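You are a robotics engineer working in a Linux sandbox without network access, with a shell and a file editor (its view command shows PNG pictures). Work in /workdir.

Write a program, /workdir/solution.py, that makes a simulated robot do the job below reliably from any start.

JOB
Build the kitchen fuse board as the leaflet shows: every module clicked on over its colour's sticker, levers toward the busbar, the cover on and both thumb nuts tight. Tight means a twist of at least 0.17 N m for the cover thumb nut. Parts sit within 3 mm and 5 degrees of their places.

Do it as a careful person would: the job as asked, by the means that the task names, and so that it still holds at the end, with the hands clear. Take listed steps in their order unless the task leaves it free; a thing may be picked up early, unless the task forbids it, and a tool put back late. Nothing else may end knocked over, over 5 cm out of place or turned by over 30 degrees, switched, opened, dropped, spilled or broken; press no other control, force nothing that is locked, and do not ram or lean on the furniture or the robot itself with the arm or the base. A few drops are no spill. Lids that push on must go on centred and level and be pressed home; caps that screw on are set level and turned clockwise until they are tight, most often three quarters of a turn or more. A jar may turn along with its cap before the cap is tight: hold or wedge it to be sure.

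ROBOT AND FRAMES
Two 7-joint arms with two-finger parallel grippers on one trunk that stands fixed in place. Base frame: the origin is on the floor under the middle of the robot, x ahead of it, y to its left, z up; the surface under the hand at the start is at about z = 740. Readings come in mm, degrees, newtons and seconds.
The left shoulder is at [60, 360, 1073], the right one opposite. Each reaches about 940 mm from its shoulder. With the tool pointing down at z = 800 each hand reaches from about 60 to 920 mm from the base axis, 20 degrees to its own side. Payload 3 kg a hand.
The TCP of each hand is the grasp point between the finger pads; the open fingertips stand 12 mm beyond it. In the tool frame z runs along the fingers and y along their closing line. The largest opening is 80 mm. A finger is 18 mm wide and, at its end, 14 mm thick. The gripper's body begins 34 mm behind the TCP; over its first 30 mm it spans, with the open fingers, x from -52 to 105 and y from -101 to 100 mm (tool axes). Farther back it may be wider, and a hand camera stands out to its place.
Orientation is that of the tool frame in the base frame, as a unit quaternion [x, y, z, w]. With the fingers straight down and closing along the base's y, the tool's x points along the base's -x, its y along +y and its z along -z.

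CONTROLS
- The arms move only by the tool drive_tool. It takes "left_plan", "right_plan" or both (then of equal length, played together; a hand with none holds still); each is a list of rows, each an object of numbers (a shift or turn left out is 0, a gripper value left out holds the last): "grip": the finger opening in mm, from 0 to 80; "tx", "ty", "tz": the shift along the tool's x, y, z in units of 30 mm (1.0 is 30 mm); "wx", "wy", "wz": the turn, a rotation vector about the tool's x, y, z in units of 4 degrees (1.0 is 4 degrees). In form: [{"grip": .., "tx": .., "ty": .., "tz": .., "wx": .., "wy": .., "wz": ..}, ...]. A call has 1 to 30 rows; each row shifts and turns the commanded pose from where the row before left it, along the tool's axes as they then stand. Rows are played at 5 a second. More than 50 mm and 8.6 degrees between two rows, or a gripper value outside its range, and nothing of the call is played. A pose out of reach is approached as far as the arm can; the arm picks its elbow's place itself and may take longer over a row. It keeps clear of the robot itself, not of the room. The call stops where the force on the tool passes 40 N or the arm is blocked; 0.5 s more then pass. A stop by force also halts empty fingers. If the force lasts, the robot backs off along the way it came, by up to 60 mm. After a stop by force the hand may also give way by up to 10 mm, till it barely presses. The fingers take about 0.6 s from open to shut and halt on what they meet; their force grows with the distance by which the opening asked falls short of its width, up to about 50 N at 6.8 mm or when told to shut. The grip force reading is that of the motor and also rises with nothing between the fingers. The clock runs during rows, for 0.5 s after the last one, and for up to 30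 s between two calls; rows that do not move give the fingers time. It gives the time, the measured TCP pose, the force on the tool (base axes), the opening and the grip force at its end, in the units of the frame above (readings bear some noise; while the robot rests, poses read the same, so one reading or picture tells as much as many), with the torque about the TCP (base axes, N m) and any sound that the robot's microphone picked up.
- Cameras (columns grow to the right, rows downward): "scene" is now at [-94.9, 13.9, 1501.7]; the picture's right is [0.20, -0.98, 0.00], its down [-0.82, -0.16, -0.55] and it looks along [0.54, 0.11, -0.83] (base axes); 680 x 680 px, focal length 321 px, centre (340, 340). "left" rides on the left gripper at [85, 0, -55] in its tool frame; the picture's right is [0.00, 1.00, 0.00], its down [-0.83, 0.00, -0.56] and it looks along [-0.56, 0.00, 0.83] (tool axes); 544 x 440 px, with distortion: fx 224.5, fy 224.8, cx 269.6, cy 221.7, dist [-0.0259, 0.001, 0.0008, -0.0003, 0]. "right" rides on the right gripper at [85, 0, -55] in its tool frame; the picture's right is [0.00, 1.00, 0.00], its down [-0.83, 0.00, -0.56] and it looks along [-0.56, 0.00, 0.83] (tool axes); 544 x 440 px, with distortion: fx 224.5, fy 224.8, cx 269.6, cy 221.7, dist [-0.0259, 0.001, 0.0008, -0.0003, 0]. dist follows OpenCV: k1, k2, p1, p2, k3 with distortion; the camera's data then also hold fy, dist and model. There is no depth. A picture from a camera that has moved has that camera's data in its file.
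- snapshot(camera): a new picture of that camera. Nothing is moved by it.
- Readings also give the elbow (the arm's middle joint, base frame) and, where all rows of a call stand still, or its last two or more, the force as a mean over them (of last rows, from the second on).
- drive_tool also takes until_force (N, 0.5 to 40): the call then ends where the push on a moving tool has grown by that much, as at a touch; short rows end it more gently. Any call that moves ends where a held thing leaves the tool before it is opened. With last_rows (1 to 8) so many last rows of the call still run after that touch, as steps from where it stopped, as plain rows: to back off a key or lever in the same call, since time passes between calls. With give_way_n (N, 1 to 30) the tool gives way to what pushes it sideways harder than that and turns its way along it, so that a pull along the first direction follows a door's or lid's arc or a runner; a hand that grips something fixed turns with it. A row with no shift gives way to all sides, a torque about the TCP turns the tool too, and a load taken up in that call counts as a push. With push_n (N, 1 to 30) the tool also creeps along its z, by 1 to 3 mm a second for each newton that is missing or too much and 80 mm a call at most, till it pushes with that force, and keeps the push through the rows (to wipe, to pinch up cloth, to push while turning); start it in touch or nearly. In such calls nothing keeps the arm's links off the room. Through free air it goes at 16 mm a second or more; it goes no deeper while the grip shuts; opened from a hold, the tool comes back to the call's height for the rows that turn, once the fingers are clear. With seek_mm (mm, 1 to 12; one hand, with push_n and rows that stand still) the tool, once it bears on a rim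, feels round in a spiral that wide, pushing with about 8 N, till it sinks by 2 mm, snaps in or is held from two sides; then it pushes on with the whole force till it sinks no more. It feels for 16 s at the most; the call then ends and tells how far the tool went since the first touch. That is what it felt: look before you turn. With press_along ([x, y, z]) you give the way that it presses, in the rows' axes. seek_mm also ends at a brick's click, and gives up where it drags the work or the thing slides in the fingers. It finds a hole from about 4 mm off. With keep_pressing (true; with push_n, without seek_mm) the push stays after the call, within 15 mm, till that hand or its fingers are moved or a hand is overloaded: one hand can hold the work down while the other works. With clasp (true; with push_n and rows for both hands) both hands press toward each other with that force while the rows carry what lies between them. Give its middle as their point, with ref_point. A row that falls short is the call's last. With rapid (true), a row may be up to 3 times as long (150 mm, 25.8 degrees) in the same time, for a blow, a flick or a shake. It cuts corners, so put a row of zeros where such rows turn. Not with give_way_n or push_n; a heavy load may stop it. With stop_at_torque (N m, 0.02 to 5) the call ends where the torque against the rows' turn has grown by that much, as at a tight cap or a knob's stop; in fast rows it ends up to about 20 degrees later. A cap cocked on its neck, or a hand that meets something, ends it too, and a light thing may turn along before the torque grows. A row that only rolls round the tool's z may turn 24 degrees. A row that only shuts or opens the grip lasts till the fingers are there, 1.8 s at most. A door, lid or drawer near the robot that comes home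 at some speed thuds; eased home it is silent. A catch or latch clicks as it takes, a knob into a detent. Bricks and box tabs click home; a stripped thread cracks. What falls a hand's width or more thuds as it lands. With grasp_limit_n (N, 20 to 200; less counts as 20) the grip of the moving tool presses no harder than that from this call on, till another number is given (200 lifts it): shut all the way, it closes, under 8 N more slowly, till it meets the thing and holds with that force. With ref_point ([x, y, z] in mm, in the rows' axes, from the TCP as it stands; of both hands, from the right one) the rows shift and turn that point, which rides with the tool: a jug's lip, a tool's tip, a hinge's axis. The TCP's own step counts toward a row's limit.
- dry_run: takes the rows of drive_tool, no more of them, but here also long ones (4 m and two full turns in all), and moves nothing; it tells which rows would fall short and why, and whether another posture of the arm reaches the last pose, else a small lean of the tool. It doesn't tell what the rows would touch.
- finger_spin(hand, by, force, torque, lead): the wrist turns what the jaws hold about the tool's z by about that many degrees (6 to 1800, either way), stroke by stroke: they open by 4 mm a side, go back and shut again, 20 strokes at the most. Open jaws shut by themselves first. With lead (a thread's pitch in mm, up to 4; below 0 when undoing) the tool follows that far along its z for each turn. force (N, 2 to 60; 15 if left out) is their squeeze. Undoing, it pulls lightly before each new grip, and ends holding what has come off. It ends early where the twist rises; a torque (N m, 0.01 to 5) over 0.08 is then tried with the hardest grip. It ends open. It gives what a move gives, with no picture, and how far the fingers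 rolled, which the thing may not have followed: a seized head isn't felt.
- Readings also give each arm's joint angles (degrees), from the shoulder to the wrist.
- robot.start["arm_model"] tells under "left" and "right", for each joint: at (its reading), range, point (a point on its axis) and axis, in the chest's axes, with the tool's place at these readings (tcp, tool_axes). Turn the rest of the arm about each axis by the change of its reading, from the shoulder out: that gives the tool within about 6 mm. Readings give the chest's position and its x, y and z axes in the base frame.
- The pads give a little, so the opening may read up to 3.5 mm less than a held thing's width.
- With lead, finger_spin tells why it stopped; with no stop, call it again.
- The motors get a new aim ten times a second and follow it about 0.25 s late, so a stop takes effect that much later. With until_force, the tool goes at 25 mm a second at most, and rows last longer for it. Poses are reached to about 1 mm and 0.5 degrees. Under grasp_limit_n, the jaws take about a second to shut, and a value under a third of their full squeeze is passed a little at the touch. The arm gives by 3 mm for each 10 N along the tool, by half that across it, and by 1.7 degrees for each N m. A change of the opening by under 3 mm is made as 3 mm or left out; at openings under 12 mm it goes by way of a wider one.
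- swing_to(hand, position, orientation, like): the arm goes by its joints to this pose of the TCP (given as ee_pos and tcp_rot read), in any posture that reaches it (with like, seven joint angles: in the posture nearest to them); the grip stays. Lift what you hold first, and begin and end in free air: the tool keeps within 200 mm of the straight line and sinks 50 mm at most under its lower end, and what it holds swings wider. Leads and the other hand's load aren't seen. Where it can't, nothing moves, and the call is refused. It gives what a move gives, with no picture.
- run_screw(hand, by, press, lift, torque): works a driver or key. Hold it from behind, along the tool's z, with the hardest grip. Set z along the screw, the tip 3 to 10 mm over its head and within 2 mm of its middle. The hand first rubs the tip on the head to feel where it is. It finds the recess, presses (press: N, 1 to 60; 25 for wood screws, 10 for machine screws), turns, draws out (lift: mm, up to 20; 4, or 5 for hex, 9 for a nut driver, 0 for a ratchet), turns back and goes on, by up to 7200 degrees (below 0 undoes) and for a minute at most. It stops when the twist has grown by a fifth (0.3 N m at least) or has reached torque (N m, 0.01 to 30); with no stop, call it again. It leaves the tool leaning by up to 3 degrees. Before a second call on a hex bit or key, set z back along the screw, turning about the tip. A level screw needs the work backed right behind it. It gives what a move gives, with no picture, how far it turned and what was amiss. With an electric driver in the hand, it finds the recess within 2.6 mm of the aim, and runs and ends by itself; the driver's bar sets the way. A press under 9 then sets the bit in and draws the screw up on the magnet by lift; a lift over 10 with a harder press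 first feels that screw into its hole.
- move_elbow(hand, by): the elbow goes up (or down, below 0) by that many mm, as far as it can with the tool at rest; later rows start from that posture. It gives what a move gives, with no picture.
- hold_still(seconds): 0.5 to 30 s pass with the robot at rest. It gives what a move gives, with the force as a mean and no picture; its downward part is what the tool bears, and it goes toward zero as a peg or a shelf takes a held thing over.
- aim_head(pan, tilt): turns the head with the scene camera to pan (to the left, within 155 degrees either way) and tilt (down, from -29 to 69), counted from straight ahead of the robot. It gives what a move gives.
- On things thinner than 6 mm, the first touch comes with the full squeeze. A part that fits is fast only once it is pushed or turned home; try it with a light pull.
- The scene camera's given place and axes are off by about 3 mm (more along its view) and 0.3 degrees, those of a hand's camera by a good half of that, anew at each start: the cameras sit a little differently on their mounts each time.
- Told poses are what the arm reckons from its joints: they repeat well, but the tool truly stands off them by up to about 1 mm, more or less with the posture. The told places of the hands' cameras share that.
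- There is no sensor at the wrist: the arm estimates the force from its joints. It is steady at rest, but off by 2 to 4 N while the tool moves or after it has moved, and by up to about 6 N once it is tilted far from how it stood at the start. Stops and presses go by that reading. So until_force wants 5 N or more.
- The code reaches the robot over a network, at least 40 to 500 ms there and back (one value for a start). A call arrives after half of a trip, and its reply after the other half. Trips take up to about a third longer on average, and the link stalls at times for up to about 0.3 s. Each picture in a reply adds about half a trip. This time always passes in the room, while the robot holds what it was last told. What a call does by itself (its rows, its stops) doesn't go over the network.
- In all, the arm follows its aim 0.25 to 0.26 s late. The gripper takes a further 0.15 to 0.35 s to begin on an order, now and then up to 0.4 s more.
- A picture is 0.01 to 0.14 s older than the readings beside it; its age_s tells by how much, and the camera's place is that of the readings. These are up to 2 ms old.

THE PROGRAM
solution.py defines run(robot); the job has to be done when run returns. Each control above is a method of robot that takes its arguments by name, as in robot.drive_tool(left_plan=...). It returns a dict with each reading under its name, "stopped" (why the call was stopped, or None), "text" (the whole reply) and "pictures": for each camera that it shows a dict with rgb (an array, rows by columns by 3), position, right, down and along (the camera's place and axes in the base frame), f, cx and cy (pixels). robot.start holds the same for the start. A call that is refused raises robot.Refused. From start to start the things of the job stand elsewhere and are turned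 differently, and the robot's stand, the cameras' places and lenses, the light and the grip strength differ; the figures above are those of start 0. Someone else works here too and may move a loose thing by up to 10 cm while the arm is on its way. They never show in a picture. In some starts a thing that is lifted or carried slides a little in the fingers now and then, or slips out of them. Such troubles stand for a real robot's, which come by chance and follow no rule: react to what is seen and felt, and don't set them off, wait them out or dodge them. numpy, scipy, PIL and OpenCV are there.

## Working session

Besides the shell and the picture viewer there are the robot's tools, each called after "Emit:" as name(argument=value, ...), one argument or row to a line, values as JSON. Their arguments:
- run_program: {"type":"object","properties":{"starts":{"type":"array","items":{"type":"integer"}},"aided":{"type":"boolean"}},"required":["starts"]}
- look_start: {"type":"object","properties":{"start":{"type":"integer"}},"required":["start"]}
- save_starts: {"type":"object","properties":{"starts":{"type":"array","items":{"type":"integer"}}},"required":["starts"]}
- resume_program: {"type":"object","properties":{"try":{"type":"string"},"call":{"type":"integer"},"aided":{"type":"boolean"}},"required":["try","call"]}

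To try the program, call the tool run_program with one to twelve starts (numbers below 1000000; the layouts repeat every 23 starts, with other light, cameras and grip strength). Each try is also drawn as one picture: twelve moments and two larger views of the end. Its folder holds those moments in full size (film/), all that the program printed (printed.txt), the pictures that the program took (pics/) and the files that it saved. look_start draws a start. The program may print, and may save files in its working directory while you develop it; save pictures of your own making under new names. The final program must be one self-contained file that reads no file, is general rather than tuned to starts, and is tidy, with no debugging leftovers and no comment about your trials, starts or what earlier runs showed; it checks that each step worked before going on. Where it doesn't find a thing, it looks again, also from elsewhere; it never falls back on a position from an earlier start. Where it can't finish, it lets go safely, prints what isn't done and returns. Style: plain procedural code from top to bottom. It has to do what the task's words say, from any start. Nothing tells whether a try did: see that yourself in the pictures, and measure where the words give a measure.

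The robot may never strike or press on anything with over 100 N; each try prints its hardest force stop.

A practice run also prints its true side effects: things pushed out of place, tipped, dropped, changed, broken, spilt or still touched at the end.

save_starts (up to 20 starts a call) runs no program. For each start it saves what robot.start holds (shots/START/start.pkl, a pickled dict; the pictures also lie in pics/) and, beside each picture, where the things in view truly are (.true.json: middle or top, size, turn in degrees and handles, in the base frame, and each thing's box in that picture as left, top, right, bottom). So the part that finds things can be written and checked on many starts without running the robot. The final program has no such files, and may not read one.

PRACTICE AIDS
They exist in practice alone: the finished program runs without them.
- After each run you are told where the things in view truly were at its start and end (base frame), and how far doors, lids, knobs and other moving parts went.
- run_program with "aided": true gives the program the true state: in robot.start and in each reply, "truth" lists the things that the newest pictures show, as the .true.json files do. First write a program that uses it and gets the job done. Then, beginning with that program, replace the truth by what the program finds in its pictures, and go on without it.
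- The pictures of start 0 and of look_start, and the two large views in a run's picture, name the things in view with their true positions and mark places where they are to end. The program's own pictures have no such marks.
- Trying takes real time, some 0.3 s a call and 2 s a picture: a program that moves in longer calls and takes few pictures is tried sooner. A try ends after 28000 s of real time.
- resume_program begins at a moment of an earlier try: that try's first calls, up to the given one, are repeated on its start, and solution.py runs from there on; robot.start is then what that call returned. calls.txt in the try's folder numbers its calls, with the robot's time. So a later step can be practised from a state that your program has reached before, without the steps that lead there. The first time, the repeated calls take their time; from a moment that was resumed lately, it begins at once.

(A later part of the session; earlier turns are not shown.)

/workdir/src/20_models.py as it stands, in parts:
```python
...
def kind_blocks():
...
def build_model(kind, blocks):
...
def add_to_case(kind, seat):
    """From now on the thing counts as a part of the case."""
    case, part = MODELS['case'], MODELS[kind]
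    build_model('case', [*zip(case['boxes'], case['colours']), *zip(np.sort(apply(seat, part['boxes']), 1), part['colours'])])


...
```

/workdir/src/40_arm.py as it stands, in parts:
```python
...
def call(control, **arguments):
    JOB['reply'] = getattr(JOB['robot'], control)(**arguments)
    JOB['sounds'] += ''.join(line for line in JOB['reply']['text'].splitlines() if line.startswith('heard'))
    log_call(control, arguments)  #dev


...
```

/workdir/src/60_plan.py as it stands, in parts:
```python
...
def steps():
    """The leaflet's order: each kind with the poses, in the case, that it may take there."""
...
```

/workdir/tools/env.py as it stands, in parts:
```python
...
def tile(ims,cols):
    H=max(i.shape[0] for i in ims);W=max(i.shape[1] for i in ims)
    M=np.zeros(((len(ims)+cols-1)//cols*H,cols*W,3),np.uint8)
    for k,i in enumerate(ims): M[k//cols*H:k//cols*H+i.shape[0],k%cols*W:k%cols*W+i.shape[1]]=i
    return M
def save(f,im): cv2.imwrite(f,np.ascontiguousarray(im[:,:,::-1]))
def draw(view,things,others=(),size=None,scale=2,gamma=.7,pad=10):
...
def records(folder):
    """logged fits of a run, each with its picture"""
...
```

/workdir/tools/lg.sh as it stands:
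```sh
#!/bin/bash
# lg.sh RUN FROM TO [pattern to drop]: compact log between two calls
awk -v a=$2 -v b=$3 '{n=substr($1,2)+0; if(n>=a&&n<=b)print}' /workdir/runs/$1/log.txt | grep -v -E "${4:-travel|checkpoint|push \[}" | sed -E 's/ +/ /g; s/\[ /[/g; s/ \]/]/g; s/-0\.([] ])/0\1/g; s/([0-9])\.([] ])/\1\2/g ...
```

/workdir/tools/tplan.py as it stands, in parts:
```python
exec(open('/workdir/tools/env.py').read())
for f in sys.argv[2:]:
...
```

```bash
cd /workdir && grep -h "gripped" runs/016_start36/log.txt | tail -4; W=150 tools/lg.sh 016_start38 26 1200 "travel|checkpoint|push \[|fit seen|fit after|\] $" | grep -v "fit case\|fit load" | sed -n 14,200p
```

```text
[426 485s] gripped 52.7 of 48.0 off [-0.4  0.1  0.6]
[477 554s] gripped 50.0 of 48.0 off [ 0.9 -0.4 -0.2]
[526 622s] gripped 50.2 of 48.0 off [0.4 0.2 0.2]
[575 687s] gripped 52.7 of 48.0 off [-0.   0.   0.3]
[137] === grommet [292.9 -84.5 752] left site 0 [0 0 21.5] y178 p0 > y-95 p0 slack 14 worth 18 SEAT
[157] gripped 11.3 of 12.0 off [0.2 -0.2 0.3]
[175] ## lowered off [-0.1 -0.4 18.4] turn [-0.3 0.2 -0.2] F [0.5 0.4 -0.3] op 11.3
[176] ! {'push_n': 9, 'seek_mm': 3} ['the left tool went since the first touch: [-0.4, -1.0, 0.0]', 'it sank and bears again, or is held from two side
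[176] ## sought off [-2.2 0.6 -1.3] turn [-0.2 0.1 0.6] F [1 3.2 6.6] op 11.3
[176] entered True
[190] ## poked from 0.2 off [0.2 0.1 0.8] turn [-0.1 0.2 0.2] F [1 -0.6 0.9] op 0.0
[193] seated [0.3 1.8 -2.1] [-0.3 -2.3 -0.7]
[193] === busbar [328 88.9 755.1] right site 0 [-1 4.3 25.5] y6 p0 > y85 p0 slack 13 worth 20 SEAT
[208] gripped 14.9 of 15.9 off [0 0.3 0]
[227] ## lowered off [0.3 -0.3 1.4] turn [-0.1 0.2 0] F [0.8 -0.5 0.1] op 14.9
[227] entered True
[238] ## pressed off [0.7 -0.7 1.3] turn [0 -0.5 0] F [0.1 0.4 2.2] op 14.9
[241] seated [0.7 -0.2 0.5] [-0.4 -0.5 0]
[241] === neutral bar [348.9 -123 777.4] left site 0 [0 0 64.5] y-176 p0 > y0 p0 slack 14 worth 26 to [750 250]
[261] gripped 44.6 of 45.0 off [-0.8 0 -0.8]
[269] set down at -0.6 over table 63.2817405834478 108.93939177277275
[271] === neutral bar [278.6 -25.9 747.6] left site 1 [-8.5 0 11] y-149 p0 > y60 p0 slack 14 worth 24 to [569.3 298.3]
[289] gripped 53.1 of 54.0 off [0.2 -0.1 0.2]
[297] set down at -0.2 over table 2.190502959201126 47.6467522780199
[299] === neutral bar [578.2 312.8 746.9] left site 1 [-10.5 0 21] y-120 p-35 > y-30 p55 slack 14 worth 19 to [362.5 310]
[317] gripped 52.9 of 54.0 off [-0.5 -0.2 0.5]
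[325] set down at -1.0 over table 4.979432615600103 3.457464676019754
[327] === neutral bar [362.4 309.1 756.4] right site 1 [0 0 23.5] y150 p0 > y175 p0 slack 14 worth 18 SEAT
[348] gripped 53.1 of 54.0 off [-0.5 -0.7 0.5]
[366] ## lowered off [0.4 0.5 2.8] turn [0.1 0 -0.1] F [1.4 0 0.9] op 53.1
[366] entered True
[370] ! ['heard: snap']
[371] ## pressed off [-0.1 0.5 1.5] turn [-0.2 -0.3 0] F [3.3 1.3 0.6] op 53.1
[374] seated [0.9 0.1 1.1] [0.2 -0.7 0.2]
[374] === earth bar [344.8 151.1 747.5] left site 1 [-15 0 19] y-139 p55 > y180 p-35 slack 14 worth 12 to [360 310]
[392] gripped 53.1 of 54.0 off [0 0.4 -0.3]
[393] swing refused it found no way there; nothing moved
[399] set down at 0.4 over table 4.671586835777134 8.739473171121858
[401] === earth bar [360.3 310.4 756.4] right site 0 [2 0 36.5] y-180 p15 > y175 p15 slack 14 worth 14 SEAT
[422] gripped 47.2 of 48.0 off [-0.5 -0.5 -0.5]
[441] ## lowered off [0.4 -0.8 3] turn [0 0 0.2] F [1 0 0.1] op 47.2
[441] entered True
[450] ## pressed off [0.1 0.6 3] turn [0.1 -0.1 0.2] F [-0.4 -0.6 0.8] op 47.2
[453] seated [-0.1 0.3 0.7] [0.5 -0.1 -0.9]
[453] === red module [750.4 249.6 776.9] left site 0 [0 0 64.5] y180 p0 > y-95 p0 slack 14 worth 20 SEAT
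[470] gripped 44.8 of 45.0 off [-0.1 0.1 -0.1]
[490] ## lowered off [0.2 -0.3 0.9] turn [0 0.3 0.1] F [-0.6 0.3 2.2] op 44.8
[490] entered True
[495] ! ['heard: snap']
[496] ## pressed off [0.1 0.3 -0.4] turn [-0.2 0.3 0.1] F [-0.2 -0.7 2.5] op 44.8
[499] seated [-0.5 0.3 -0.4] [0.2 0.6 -0.1]
[499] === yellow module [255.7 -162 758] left site 0 [16 0 59] y-146 p0 > y60 p0 slack 14 worth 26 to [731.6 218.1]
[516] gripped 44.8 of 45.0 off [-0.1 -0.2 -0.3]
[524] set down at -0.1 over table 21.393108598122467 67.20729272428093
[526] === yellow module [749.9 250.2 757.5] left site 0 [16 0 63] y-120 p-30 > y0 p60 slack 14 worth 25 to [327.5 195]
[544] gripped 44.8 of 45.0 off [-0.3 -0.1 -0.2]
[551] set down at -0.3 over table 53.424895698474984 44.195366310957525
[553] === yellow module [327.7 194.9 776.9] right site 0 [0 0 64.5] y0 p0 > y86 p0 slack 14 worth 20 SEAT
[568] gripped 44.8 of 45.0 off [0.2 0 0.4]
[586] ## lowered off [-0.7 -0.1 1] turn [-0.3 -0.1 -0.2] F [-0.1 0.4 0.1] op 44.8
[586] entered True
[591] ! ['heard: snap']
[592] ## pressed off [0.5 -0.2 -0.6] turn [-0.2 -0.3 -0.2] F [-1.5 0.5 1.4] op 44.8
[595] seated [0.6 -0.1 -0.5] [-0.2 -0.5 -0.6]
[595] === dark module [784.4 -15.9 776.8] right site 0 [6 0 64.5] y174 p15 > y85 p15 slack 14 worth 18 SEAT
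[613] gripped 44.5 of 45.0 off [0.3 -0.4 -0.3]
[630] ## lowered off [0.2 -0.1 0.9] turn [-0.1 0.1 -0.2] F [-1.2 0.9 -0.7] op 44.5
[630] entered True
[634] ! ['heard: snap']
[635] ## pressed off [0.2 0 -0.4] turn [-0.1 -0.4 0.3] F [-0.9 0.8 0] op 44.5
[638] seated [0.5 0 -0.3] [0 -0.5 0.1]
[638] === purple module [885.3 -124 775.8] right site 0 [8 0 64.5] y165 p30 > y85 p30 slack 14 worth 15 SEAT
[656] gripped 44.6 of 45.0 off [0.5 0.3 0]
[673] ## lowered off [0.1 -0.1 0.9] turn [0 0.1 -0.1] F [-0.8 0.3 -0.3] op 44.6
[673] entered True
[678] ! ['heard: snap']
[679] ## pressed off [-0.1 -0.2 -0.3] turn [-0.1 -0.1 -0.1] F [-1.8 1.7 1.2] op 44.6
[682] seated [0.2 0.1 -0.1] [0.1 -0.3 -0.2]
[682] === blue module [403.4 -125.7 777.2] left site 0 [4 0 64.5] y-2 p0 > y-95 p0 slack 14 worth 19 SEAT
[702] gripped 44.5 of 45.0 off [-0.5 0.8 -0.2]
[722] ## lowered off [-1 -0.2 1.1] turn [0 -0.1 -0.2] F [-1.6 1 2.3] op 44.5
[722] entered True
[727] ! ['heard: snap']
[728] ## pressed off [0.1 0 -0.2] turn [-0.1 0.1 0] F [-1.5 0.3 1.3] op 44.5
[731] seated [0.1 0.1 0.4] [0.2 0.6 -0.4]
[731] === orange module [699 87.8 776.4] left site 0 [4 0 64.5] y-8 p0 > y-94 p0 slack 14 worth 19 SEAT
[749] gripped 44.5 of 45.0 off [0.1 0.1 0.4]
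[751] ! swing_to ['stopped (left hand): the held thing left the tool']
[782] survey: cover [568 -149] up 0.46; case [533 102] up 0.18; pink module [833 -38] up 0.31; orange module [701 96] up 0.27; green module [726 -29] 
[782] === orange module [701.4 96 776.5] left site 0 [4 0 64.5] y-3 p0 > y-95 p0 slack 14 worth 19 SEAT
[802] gripped 44.5 of 45.0 off [-0.1 0 -0.5]
[822] ## lowered off [-0.3 -0.2 1.1] turn [0 -0.1 -0.1] F [0.2 1.4 1] op 44.5
[822] entered True
[826] ! ['heard: snap']
[827] ## pressed off [0.3 0.1 -0.3] turn [-0.2 0 0.1] F [-0.2 0 3.2] op 44.5
[830] seated [0.4 0 0.4] [0 0.3 -0.4]
[830] === pink module [833.1 -37.7 776.1] left site 0 [8 0 64.5] y177 p30 > y86 p30 slack 14 worth 16 SEAT
[847] gripped 44.6 of 45.0 off [0.6 0.1 0.3]
[848] swing refused it found no way there; nothing moved
[866] ## lowered off [-0.4 -0.1 0.8] turn [0.2 0.1 0.1] F [0 -1.1 3.1] op 44.6
[866] entered True
[871] ! ['heard: snap']
[872] ## pressed off [0.1 0.1 -0.1] turn [-0.1 0.4 0.1] F [-2.3 -4.6 1.6] op 44.6
[875] seated [0.6 0.1 0.3] [0 -0.8 -0.3]
[875] === green module [725.8 -29.1 776.5] left site 0 [4 0 64.5] y-1 p0 > y-95 p0 slack 14 worth 19 SEAT
[893] gripped 44.5 of 45.0 off [0.1 -0.1 -0.3]
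[910] ## lowered off [-0.2 -0.2 0.4] turn [0 -0.1 0.1] F [-1.3 0.8 1.2] op 44.5
[910] entered True
[914] ! ['heard: snap']
[915] ## pressed off [-0.5 0 -0.7] turn [-0.2 -0.3 0.2] F [-0.4 -0.8 3] op 44.5
[918] seated [0.4 0.2 0.7] [0.2 0.4 0]
[918] === white module [751.1 -153.8 748.6] right site 2 [-10 7 36] y1 p0 > y150 p0 slack 14 worth 23 to [306 103.9]
[935] gripped 59.0 of 60.0 off [0.1 0.1 -0.2]
[942] set down at -0.1 over table 7.610842710677616 52.58024506126526
[944] === white module [322.9 132.3 748.5] right site 0 [-10 0 63] y-120 p-30 > y0 p60 slack 14 worth 24 to [267.5 -122.5]
[961] gripped 43.9 of 45.0 off [0 0 0]
[968] set down at -0.8 over table 49.8392208999536 46.599293272090335
[970] === white module [267.4 -122.9 773] left site 0 [4 0 64.5] y0 p0 > y-94 p0 slack 14 worth 19 SEAT
[991] gripped 44.3 of 45.0 off [0.4 -0.4 -0.1]
[1010] ## lowered off [0.8 -0.6 7.1] turn [0.2 0 -0.1] F [0.7 -1.7 2.8] op 44.3
[1011] ! ['heard: pop']
[1012] ! ['heard: snap']
[1015] ## shifted off [0.3 0.5 7.6] turn [0 -0.2 -0.1] F [1.9 -1 0.4] op 44.3
[1020] ## shifted off [0.2 -1.4 6.2] turn [-0.1 0.2 -0.1] F [0.6 -0.1 1.8] op 44.3
[1025] ## shifted off [-0.4 1.4 5.6] turn [-0.1 -0.3 0] F [0 0.1 2.5] op 44.3
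[1027] ## shifted off [-0.6 -1.6 7.6] turn [0.3 0.3 0.4] F [2.2 0.1 1.8] op 44.3
[1027] entered False
[1034] ! ['heard: snap']
[1035] ## pressed off [1.4 -0.6 -0.2] turn [-0.2 0.6 0] F [-0.9 0.4 3] op 44.3
[1038] seated [0.5 -0.6 0.4] [-0.3 0.3 0]
[1038] === end stop [765 91.3 759.4] left site 0 [-8 0 33.5] y-151 p15 > y-94 p15 slack 14 worth 14 SEAT
[1053] gripped 47.3 of 48.0 off [-0.1 0.5 0.3]
[1070] ## lowered off [0.2 0.1 0.4] turn [0.2 0 -0.1] F [0.8 0.4 1.2] op 47.3
[1070] entered True
[1073] ! ['heard: snap']
[1074] ## pressed off [-1 -0.4 -0.6] turn [0.1 -0.1 0] F [-0.2 3.4 0.1] op 47.3
[1077] seated [0 0 0] [0 0 0]
[1077] === end stop [875.4 89.4 758.9] left site 0 [10 0 30] y176 p30 > y85 p30 slack 14 worth 11 SEAT
[1096] gripped 47.2 of 48.0 off [-0.8 -0.4 0.5]
[1114] ! ['LIMIT at 54 N ']
```

```bash
cd /workdir && W=170 tools/lg.sh 016_start38 420 453 "travel|checkpoint"; W=170 tools/lg.sh 016_start38 985 1038 "travel|checkpoint|push";  W=170 tools/lg.sh 016_start38 1052 1200 "checkpoint|push"; cat tools/mont.py
```

```text
[422] gripped 47.2 of 48.0 off [-0.5 -0.5 -0.5]
[426] fit load earth bar shift [-1.3 0 0.8] turn [0.7 6.7 -0.7] sharp 0.44 n 241 [0.36, 0.44, 0.36, 0.35]
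[426] fit case case shift [1 -0.5 -0.4] turn [-0.2 0.2 -0.1] sharp 0.57 n 1486 
[435] 
[436] fit load earth bar shift [0.4 0 -1.1] turn [0.2 -3.3 -0.5] sharp 0.35 n 241 [0.35, 0.32, 0.4, 0.37]
[436] fit case case shift [0.3 0.1 -0.5] turn [-0.1 0.1 0.1] sharp 0.43 n 986 
[441] ## lowered off [0.4 -0.8 3] turn [0 0 0.2] F [1 0 0.1] op 47.2
[441] entered True
[441] push [0.1 1 0.1] z 0.0
[442] push [0.5 -0.1 3.7] z -0.2
[443] push [-0.8 -2.6 10.5] z -0.3
[444] push [-1.2 -1.7 13.6] z -0.4
[445] push [-1.2 -3.9 20.4] z -0.4
[446] push [-1.3 -2.4 23.3] z -0.5
[447] push [-1.9 -1.5 27.2] z -0.5
[448] push [-1.7 -3.4 33.1] z -0.5
[449] push [-2 -3.9 35.1] z -0.5
[450] ## pressed off [0.1 0.6 3] turn [0.1 -0.1 0.2] F [-0.4 -0.6 0.8] op 47.2
[453] fit case case shift [0 0 -0.6] turn [-0.1 0.1 0] sharp 0.50 n 1335 
[453] fit after earth bar shift [0.2 -0.1 0.7] turn [-0.4 0.2 -0.9] sharp 0.28 n 252 
[453] seated [-0.1 0.3 0.7] [0.5 -0.1 -0.9]
[453] === red module [750.4 249.6 776.9] left site 0 [0 0 64.5] y180 p0 > y-95 p0 slack 14 worth 20 SEAT
[991] gripped 44.3 of 45.0 off [0.4 -0.4 -0.1]
[995] fit load white module shift [0.2 0 -0.4] turn [-0.1 -1.3 0] sharp 0.36 n 113 [0.36, 0.34, 0.35, 0.36]
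[995] fit case case shift [0.6 -0.1 -0.6] turn [0 0.1 -0.1] sharp 0.48 n 730 
[1004] 
[1005] fit load white module shift [0.1 -0.1 0.1] turn [-0.1 0.1 0] sharp 0.47 n 112 [0.47, 0.47, 0.43, 0.47]
[1005] fit case case shift [-0.4 0 -0.7] turn [-0.1 -0.1 0.1] sharp 0.46 n 704 
[1010] ## lowered off [0.8 -0.6 7.1] turn [0.2 0 -0.1] F [0.7 -1.7 2.8] op 44.3
[1011] ! ['heard: pop']
[1012] ! ['heard: snap']
[1015] ## shifted off [0.3 0.5 7.6] turn [0 -0.2 -0.1] F [1.9 -1 0.4] op 44.3
[1020] ## shifted off [0.2 -1.4 6.2] turn [-0.1 0.2 -0.1] F [0.6 -0.1 1.8] op 44.3
[1025] ## shifted off [-0.4 1.4 5.6] turn [-0.1 -0.3 0] F [0 0.1 2.5] op 44.3
[1027] ## shifted off [-0.6 -1.6 7.6] turn [0.3 0.3 0.4] F [2.2 0.1 1.8] op 44.3
[1027] entered False
[1034] ! ['heard: snap']
[1035] ## pressed off [1.4 -0.6 -0.2] turn [-0.2 0.6 0] F [-0.9 0.4 3] op 44.3
[1038] fit case case shift [0.2 0.3 -1.4] turn [-0.1 0 0] sharp 0.45 n 1537 
[1038] fit after white module shift [0.5 0.6 0.4] turn [-0.3 -0.2 0] sharp 0.55 n 174 
[1038] seated [0.5 -0.6 0.4] [-0.3 0.3 0]
[1038] === end stop [765 91.3 759.4] left site 0 [-8 0 33.5] y-151 p15 > y-94 p15 slack 14 worth 14 SEAT
[1053] gripped 47.3 of 48.0 off [-0.1 0.5 0.3]
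[1053] travel left [526 -13.3 864.2] [-94 15] lifts 30 30 
[1054] travel left [526 -13.3 864.2] [-94 15] lifts 0 30 
[1057] fit load end stop shift [-0.6 0 0] turn [0 -0.9 -0.3] sharp 0.53 n 134 [0.53, 0.53, 0.54, 0.53]
[1057] fit case case shift [0.2 0 0.1] turn [0.1 -0.1 -0.1] sharp 0.54 n 1200 
[1063] 
[1064] fit load end stop shift [0 0 0] turn [0 0 0] sharp 0.00 n 0 [0.0]
[1064] fit case case shift [-0.3 0.6 -1] turn [0 -0.1 0] sharp 0.42 n 702 
[1070] ## lowered off [0.2 0.1 0.4] turn [0.2 0 -0.1] F [0.8 0.4 1.2] op 47.3
[1070] entered True
[1073] ! ['heard: snap']
[1074] ## pressed off [-1 -0.4 -0.6] turn [0.1 -0.1 0] F [-0.2 3.4 0.1] op 47.3
[1077] fit case case shift [0.1 0 -1] turn [0 -0.1 0] sharp 0.52 n 968 
[1077] fit after end stop shift [0 0 0] turn [0 0 0] sharp 0.00 n 0 
[1077] seated [0 0 0] [0 0 0]
[1077] === end stop [875.4 89.4 758.9] left site 0 [10 0 30] y176 p30 > y85 p30 slack 14 worth 11 SEAT
[1078] travel left [865.5 90.1 859.9] [176 30] lifts 60 0 
[1079] travel left [865.5 90.1 859.9] [176 30] lifts 0 0 
[1082] fit seen end stop shift [-0.4 1.7 -0.2] turn [0 0 -0.7] sharp 0.37 n 115 [0.36, 0.36, 0.36]
[1084] fit seen end stop shift [-0.2 0.3 -0.5] turn [0 0 -0.5] sharp 0.40 n 137 [0.2, 0.19, 0.2]
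[1096] gripped 47.2 of 48.0 off [-0.8 -0.4 0.5]
[1096] travel left [544.2 219.1 860.1] [85 30] lifts 30 30 
[1097] travel left [544.2 219.1 860.1] [85 30] lifts 0 30 
[1100] fit load end stop shift [-0.4 0 0.5] turn [0.4 -0.2 -0.1] sharp 0.39 n 141 [0.39, 0.39, 0.37, 0.37]
[1100] fit case case shift [-0.5 -0.5 -0.9] turn [0 0.1 0] sharp 0.51 n 1618 
[1109] 
[1110] fit load end stop shift [7 0 -3.9] turn [0 -12 0] sharp 0.81 n 29 [0.42, 0.81, 0.81, 0.81]
[1110] fit case case shift [0.4 0.4 -0.8] turn [0.1 0.2 0] sharp 0.42 n 902 
[1114] ! ['LIMIT at 54 N ']
import sys,cv2,numpy as np
# mont.py out cols scale files...
out=sys.argv[1]; cols=int(sys.argv[2]); s=float(sys.argv[3])
ims=[cv2.resize(cv2.imread(f),None,fx=s,fy=s,interpolation=cv2.INTER_CUBIC if s>1 else cv2.INTER_AREA) for f in sys.argv[4:]]
H=max(i.shape[0] for i in ims);W=max(i.shape[1] for i in ims)
rows=(len(ims)+cols-1)//cols
M=np.zeros((rows*H,cols*W,3),np.uint8)
for k,i in enumerate(ims):
    cv2.putText(i,sys.argv[4+k].split('/')[-1][:-4],(4,14),0,0.45,(0,255,255),1)
    M[k//cols*H:k//cols*H+i.shape[0],k%cols*W:k%cols*W+i.shape[1]]=i
cv2.imwrite(out,M)
```

```bash
cd /workdir && cat > tools/fv.py <<'E'
# fv.py RUN cols scale call... : pictures of those calls with the fitted edges
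exec(open('/workdir/tools/env.py').read())
R=records('/workdir/runs/'+sys.argv[1]); ims=[]; s=float(sys.argv[3])
for c in sys.argv[4:]:
    raw=c.endswith('r'); c=int(c.rstrip('r'))
    rs=[r for r in R if r['call']==c]
    build_model('case',kind_blocks()['case'])
    for k,seats in steps()[:len(steps())-rs[0]['left']]: add_to_case(k,seats[0])
    im=draw(rs[0]['view'],[] if raw else rs,scale=s); cv2.putText(im,str(c),(4,14),0,.5,(255,255,0),1); ims.append(im)
save('/workdir/view/f.png',tile(ims,int(sys.argv[2])))
E
export OMP_NUM_THREADS=1; python tools/fv.py 016_start38 2 1.6 426 436 1005 1064r 1100 1110r
```

```text
(no output)
```

View /workdir/view/f.png

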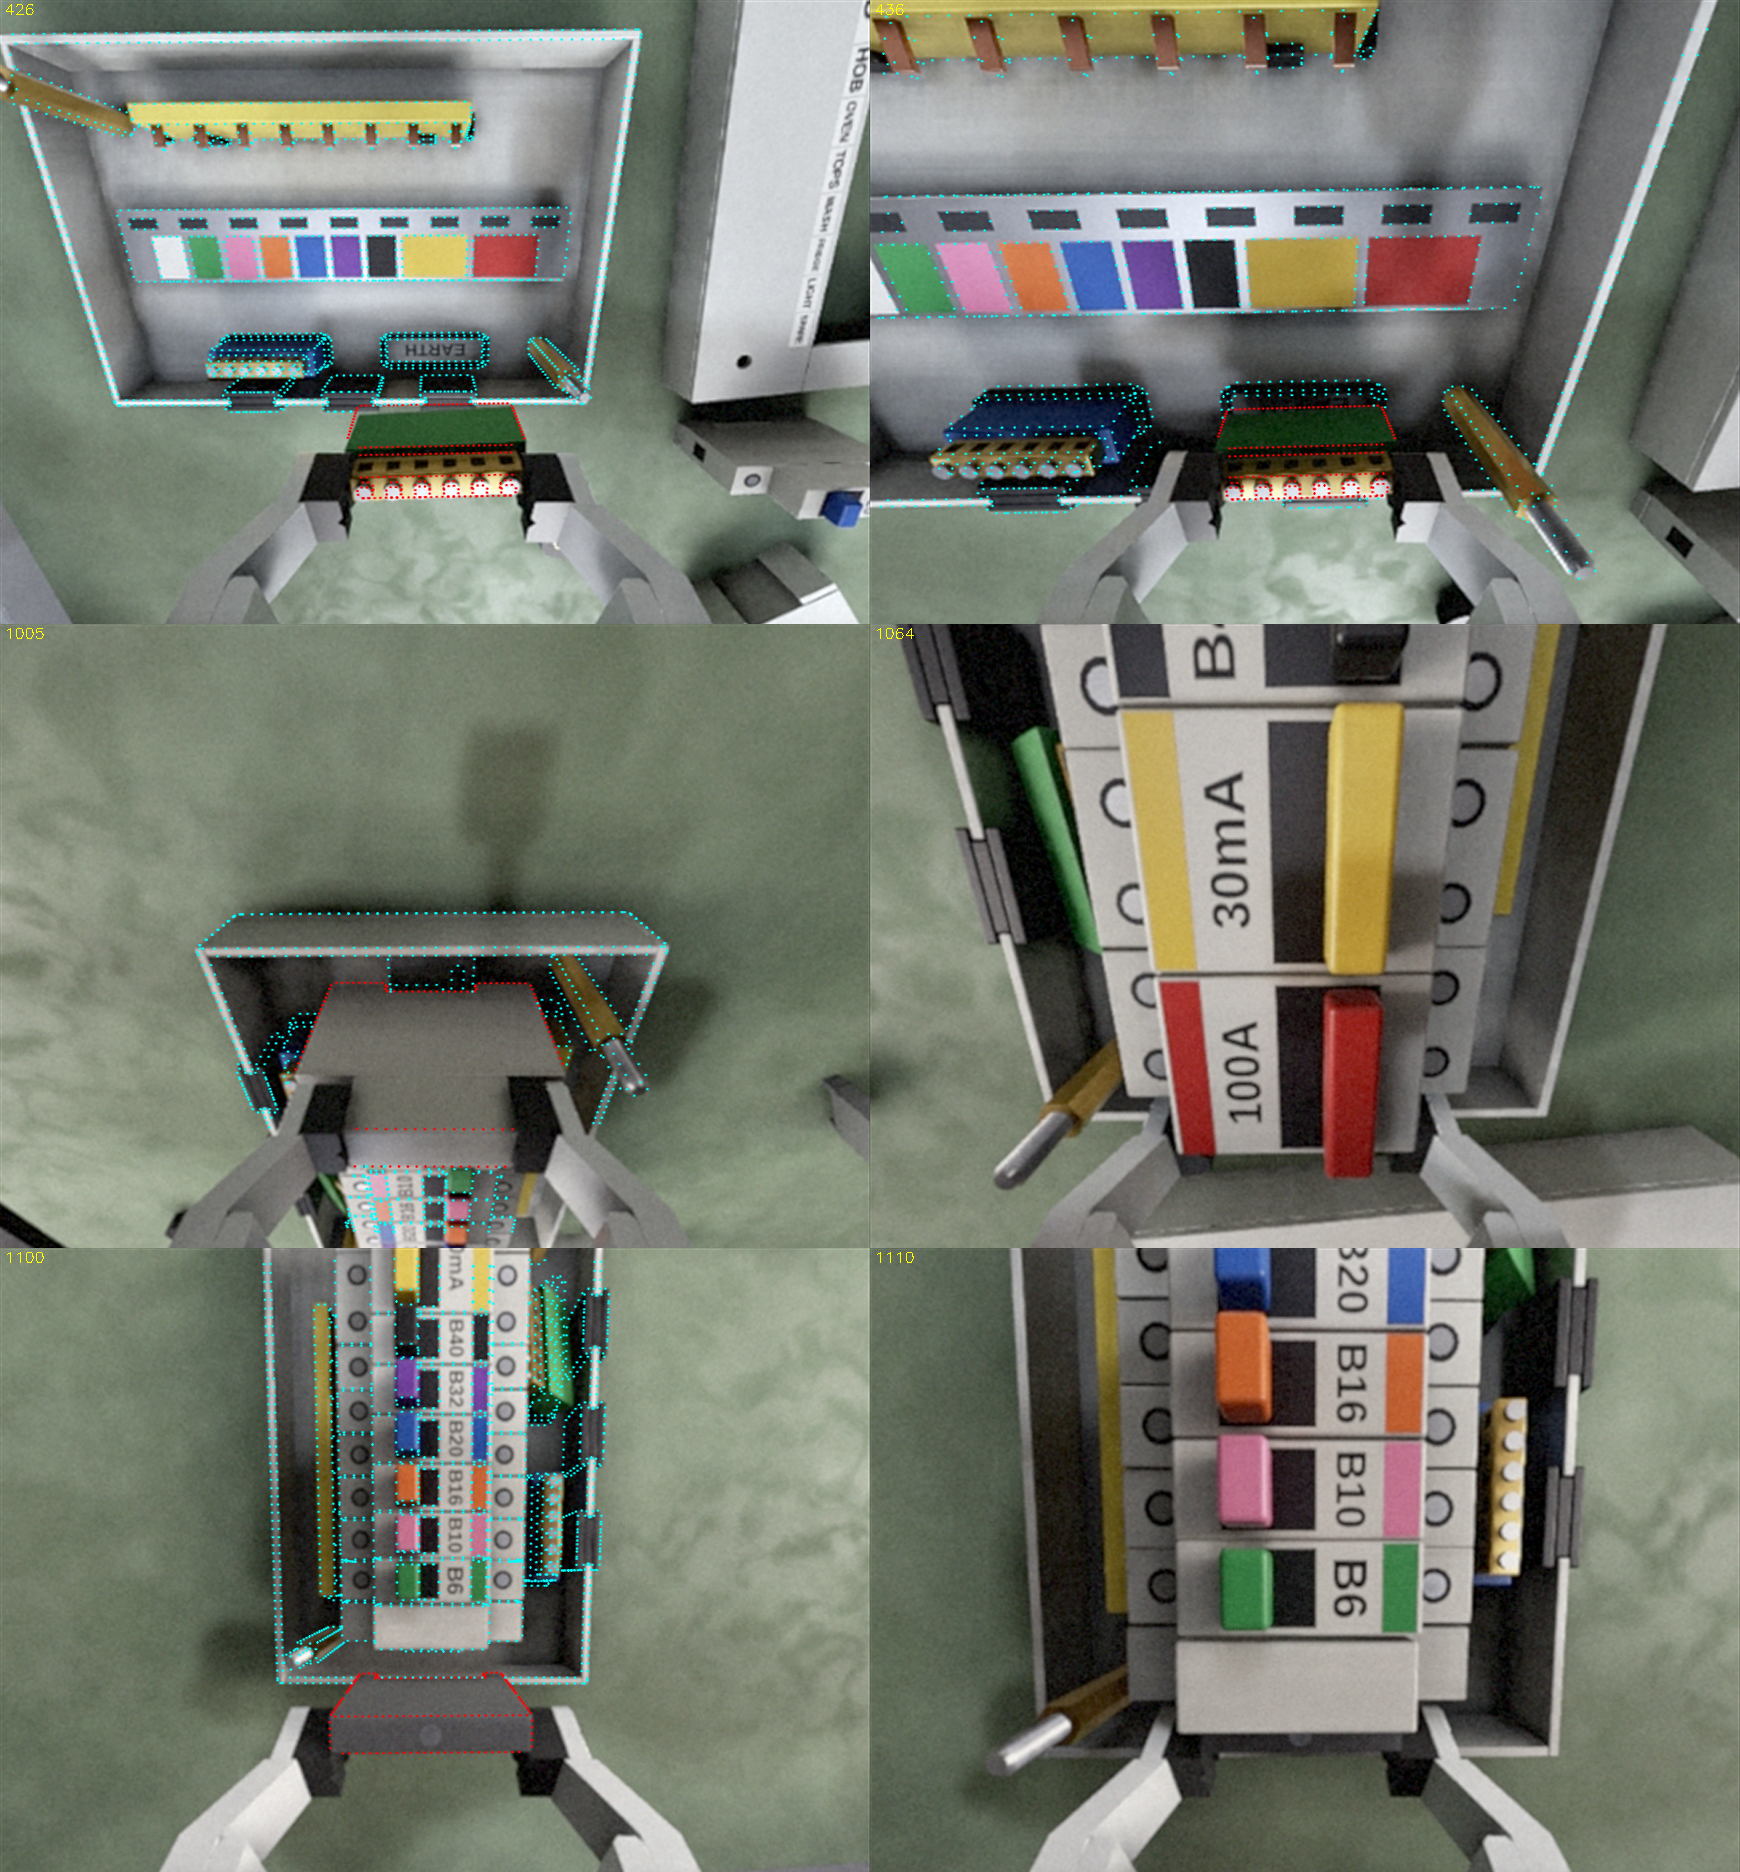

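```bash
cd /workdir && ls runs/016_start38 | grep -v "^i[0-9]" | head -40 | tr '\n' ' '; sed -n '1004,1036p' runs/016_start38/calls.txt | cut -c1-260; grep -A22 "^\[1027" runs/016_start38/log.txt | grep push | head -12
```

```text
calls.txt film film.png fits.pkl log.txt pics printed.txt solution.py state0026.pkl state0081.pkl state0137.pkl state0193.pkl state0241.pkl state0374.pkl state0453.pkl state0499.pkl state0595.pkl state0638.pkl state0682.pkl state0731.pkl state0830.pkl state0875.pkl state0918.pkl state1038.pkl state1077.pkl survey.pkl 1004 1327.4 s drive_tool
1005 1327.6 s snapshot
1006 1328.9 s drive_tool
1007 1329.9 s drive_tool
1008 1330.8 s drive_tool
1009 1331.8 s drive_tool
1010 1333.2 s drive_tool
1011 1334.3 s drive_tool
1012 1335.3 s drive_tool
1013 1336.2 s drive_tool
1014 1337.2 s drive_tool
1015 1338.5 s drive_tool
1016 1339.5 s drive_tool
1017 1340.5 s drive_tool
1018 1341.5 s drive_tool
1019 1342.5 s drive_tool
1020 1343.9 s drive_tool
1021 1344.8 s drive_tool
1022 1345.8 s drive_tool
1023 1346.8 s drive_tool
1024 1347.8 s drive_tool
1025 1349.1 s drive_tool
1026 1350.1 s drive_tool
1027 1351.2 s drive_tool
1028 1352.2 s drive_tool
1029 1353.2 s drive_tool
1030 1354.2 s drive_tool
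1031 1355.2 s drive_tool
1032 1356.2 s drive_tool
1033 1357.1 s drive_tool
1034 1358.1 s drive_tool
1035 1359.1 s drive_tool
1036 1360.8 s drive_tool
[1027 1351s]      push [0.1 2.2 1.8] z 0.0
[1028 1352s]      push [-1.  -1.   4.5] z -1.2
[1029 1353s]      push [-0.8 -1.   9.3] z -2.2
[1030 1354s]      push [-2.1  0.2 13.3] z -2.6
[1031 1355s]      push [-1.  -0.1 16.5] z -2.6
[1032 1356s]      push [-2.9  0.5 24. ] z -3.5
[1033 1357s]      push [-1.2  0.3 25.1] z -3.9
[1034 1358s]      push [-0.9  2.1 24.4] z -7.8
```

```bash
cd /workdir && W=120 tools/lg.sh 016_start38 26 1200 | grep "fit load" | cut -c1-110
```

```text
[49] fit load grommet shift [-1.6 0.1 1.6] turn [-0.2 0.1 0] sharp 0.63 n 66 [0.63, 0.63, 0.59, 0.63]
[57] fit load grommet shift [-0.1 0 0.2] turn [0 0 -0.1] sharp 0.66 n 67 [0.66, 0.66, 0.63, 0.64]
[103] fit load grommet shift [-1.5 0.1 1.3] turn [-0.3 0.1 0] sharp 0.59 n 67 [0.59, 0.6, 0.59, 0.55]
[112] fit load grommet shift [0 0 0] turn [0 0 -0.1] sharp 0.64 n 67 [0.64, 0.64, 0.62, 0.62]
[161] fit load grommet shift [-2.6 0 1.2] turn [0 0 0] sharp 0.52 n 68 [0.52, 0.56, 0.54, 0.53]
[170] fit load grommet shift [-0.7 0 0.2] turn [0.1 0 -0.3] sharp 0.42 n 66 [0.42, 0.4, 0.43, 0.38]
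[212] fit load busbar shift [-0.3 0.2 0.1] turn [0.1 -0.2 -0.1] sharp 0.58 n 228 [0.58, 0.58, 0.53, 0.49]
[221] fit load busbar shift [-0.3 0 0.2] turn [0.1 -0.2 0] sharp 0.58 n 224 [0.58, 0.58, 0.58, 0.54]
[265] fit load red module shift [-0.3 0 10.9] turn [0 -0.4 -0.1] sharp 0.64 n 343 [0.21, 0.64, 0.64, 0.64]
[293] fit load neutral bar shift [0.8 0.1 -0.3] turn [0.1 1.1 0] sharp 0.52 n 146 [0.52, 0.52, 0.52, 0.51]
[321] fit load neutral bar shift [0.1 0 0.4] turn [0.7 0.9 -0.4] sharp 0.52 n 242 [0.52, 0.52, 0.32, 0.3]
[352] fit load neutral bar shift [0.4 0 -0.3] turn [0.1 -0.5 -0.3] sharp 0.60 n 238 [0.6, 0.59, 0.56, 0.45]
[362] fit load neutral bar shift [0 0 0.1] turn [-0.1 0.5 0] sharp 0.49 n 238 [0.49, 0.49, 0.44, 0.46]
[396] fit load earth bar shift [-1.3 0 0.5] turn [-0.3 -1.7 0] sharp 0.50 n 127 [0.5, 0.49, 0.42, 0.48]
[426] fit load earth bar shift [-1.3 0 0.8] turn [0.7 6.7 -0.7] sharp 0.44 n 241 [0.36, 0.44, 0.36, 0.35]
[436] fit load earth bar shift [0.4 0 -1.1] turn [0.2 -3.3 -0.5] sharp 0.35 n 241 [0.35, 0.32, 0.4, 0.37]
[474] fit load red module shift [0 -0.1 0.2] turn [0 0.1 -0.1] sharp 0.49 n 313 [0.49, 0.49, 0.48, 0.46]
[484] fit load red module shift [0.1 -0.1 0] turn [0.1 0 0.2] sharp 0.49 n 313 [0.49, 0.49, 0.46, 0.48]
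[520] fit load yellow module shift [0 -0.1 -0.3] turn [0 0.1 -0.2] sharp 0.55 n 236 [0.55, 0.55, 0.35, 0.35]
[548] fit load yellow module shift [-2.8 0 4.7] turn [-0.1 -0.2 -0.1] sharp 0.58 n 278 [0.33, 0.58, 0.54, 0.53
[572] fit load yellow module shift [0.1 0.2 0.4] turn [-0.3 0 -0.3] sharp 0.60 n 310 [0.6, 0.58, 0.57, 0.54]
[582] fit load yellow module shift [0.1 0.1 0.1] turn [-0.1 -0.3 0.1] sharp 0.59 n 242 [0.59, 0.61, 0.6, 0.56]
[617] fit load dark module shift [0 0.1 0.9] turn [-0.1 -0.3 -0.1] sharp 0.55 n 226 [0.55, 0.6, 0.6, 0.58]
[627] fit load dark module shift [-0.1 0.1 0.2] turn [-0.1 -0.7 0] sharp 0.63 n 162 [0.63, 0.63, 0.57, 0.63]
[660] fit load purple module shift [-0.1 0.2 0.2] turn [-0.2 -0.5 -0.1] sharp 0.61 n 213 [0.61, 0.61, 0.61, 0.
[667] fit load purple module shift [0 0 0.1] turn [0 0.1 0] sharp 0.61 n 168 [0.61, 0.61, 0.61, 0.57]
[706] fit load blue module shift [0 0 0.3] turn [-0.2 -0.7 0] sharp 0.44 n 181 [0.44, 0.44, 0.44, 0.44]
[716] fit load blue module shift [0.5 -0.1 -0.3] turn [0 0.1 0.1] sharp 0.47 n 181 [0.47, 0.47, 0.47, 0.47]
[806] fit load orange module shift [0.2 0.1 0.2] turn [-0.3 0.1 -0.2] sharp 0.42 n 181 [0.42, 0.42, 0.41, 0.39
[816] fit load orange module shift [0.5 -0.1 -0.2] turn [0.1 0.1 0] sharp 0.45 n 181 [0.45, 0.45, 0.44, 0.43]
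[852] fit load pink module shift [0.2 0.1 0.4] turn [0.1 0.2 0] sharp 0.53 n 211 [0.53, 0.53, 0.51, 0.53]
[862] fit load pink module shift [0.1 0.1 0.2] turn [-0.2 0.3 0] sharp 0.58 n 163 [0.58, 0.58, 0.57, 0.57]
[897] fit load green module shift [0.4 0 3.9] turn [-0.1 1.9 0.2] sharp 0.43 n 199 [0.24, 0.43, 0.4, 0.43]
[907] fit load green module shift [0.1 0 -0.4] turn [0.1 -1 0.3] sharp 0.45 n 199 [0.45, 0.44, 0.45, 0.42]
[939] fit load white module shift [-0.8 0.2 2.3] turn [-0.1 -3.9 -0.3] sharp 0.52 n 136 [0.24, 0.52, 0.47, 0.4
[965] fit load white module shift [0.7 0 3.4] turn [0.3 4.5 -0.1] sharp 0.78 n 67 [0.55, 0.77, 0.72, 0.78]
[995] fit load white module shift [0.2 0 -0.4] turn [-0.1 -1.3 0] sharp 0.36 n 113 [0.36, 0.34, 0.35, 0.36]
[1005] fit load white module shift [0.1 -0.1 0.1] turn [-0.1 0.1 0] sharp 0.47 n 112 [0.47, 0.47, 0.43, 0.47]
[1057] fit load end stop shift [-0.6 0 0] turn [0 -0.9 -0.3] sharp 0.53 n 134 [0.53, 0.53, 0.54, 0.53]
[1064] fit load end stop shift [0 0 0] turn [0 0 0] sharp 0.00 n 0 [0.0]
[1100] fit load end stop shift [-0.4 0 0.5] turn [0.4 -0.2 -0.1] sharp 0.39 n 141 [0.39, 0.39, 0.37, 0.37]
[1110] fit load end stop shift [7 0 -3.9] turn [0 -12 0] sharp 0.81 n 29 [0.42, 0.81, 0.81, 0.81]
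```

```bash
cd /workdir && ls view pics exp tools | tr '\n' ' ' | cut -c1-1500; python - <<'E'
import cv2
im=cv2.imread('/workdir/runs/016_start38/film.png'); print(im.shape)
E
```

```text
exp: dev.py e1.py e10.py e11.py e12.py e2.py e3.py e4.py e5.py e6.py e7.py e8.py e9.py lib0.py  pics:  tools: cam.py close.py crop.py edit.py env.py fit.py fv.py lg.sh list.py mcase.py mfinger.py mont.py mparts.py refine.py tplan.py tsearch.py why.py zoom.py  view: a.png b.png case.pkl f.png found23.pkl found30.pkl found33.pkl found37.pkl l0.png l1.png l2.png l3.png l4.png l5.png l6.png l7.png l8.png s1.png s11.png s14.png s21.png s4.png s7.png scene23.pkl scene24.pkl scene25.pkl scene26.pkl scene27.pkl scene28.pkl scene29.pkl scene30.pkl scene31.pkl scene32.pkl scene33.pkl scene34.pkl scene35.pkl scene37.pkl true.pkl 
(1000, 1280, 3)
```

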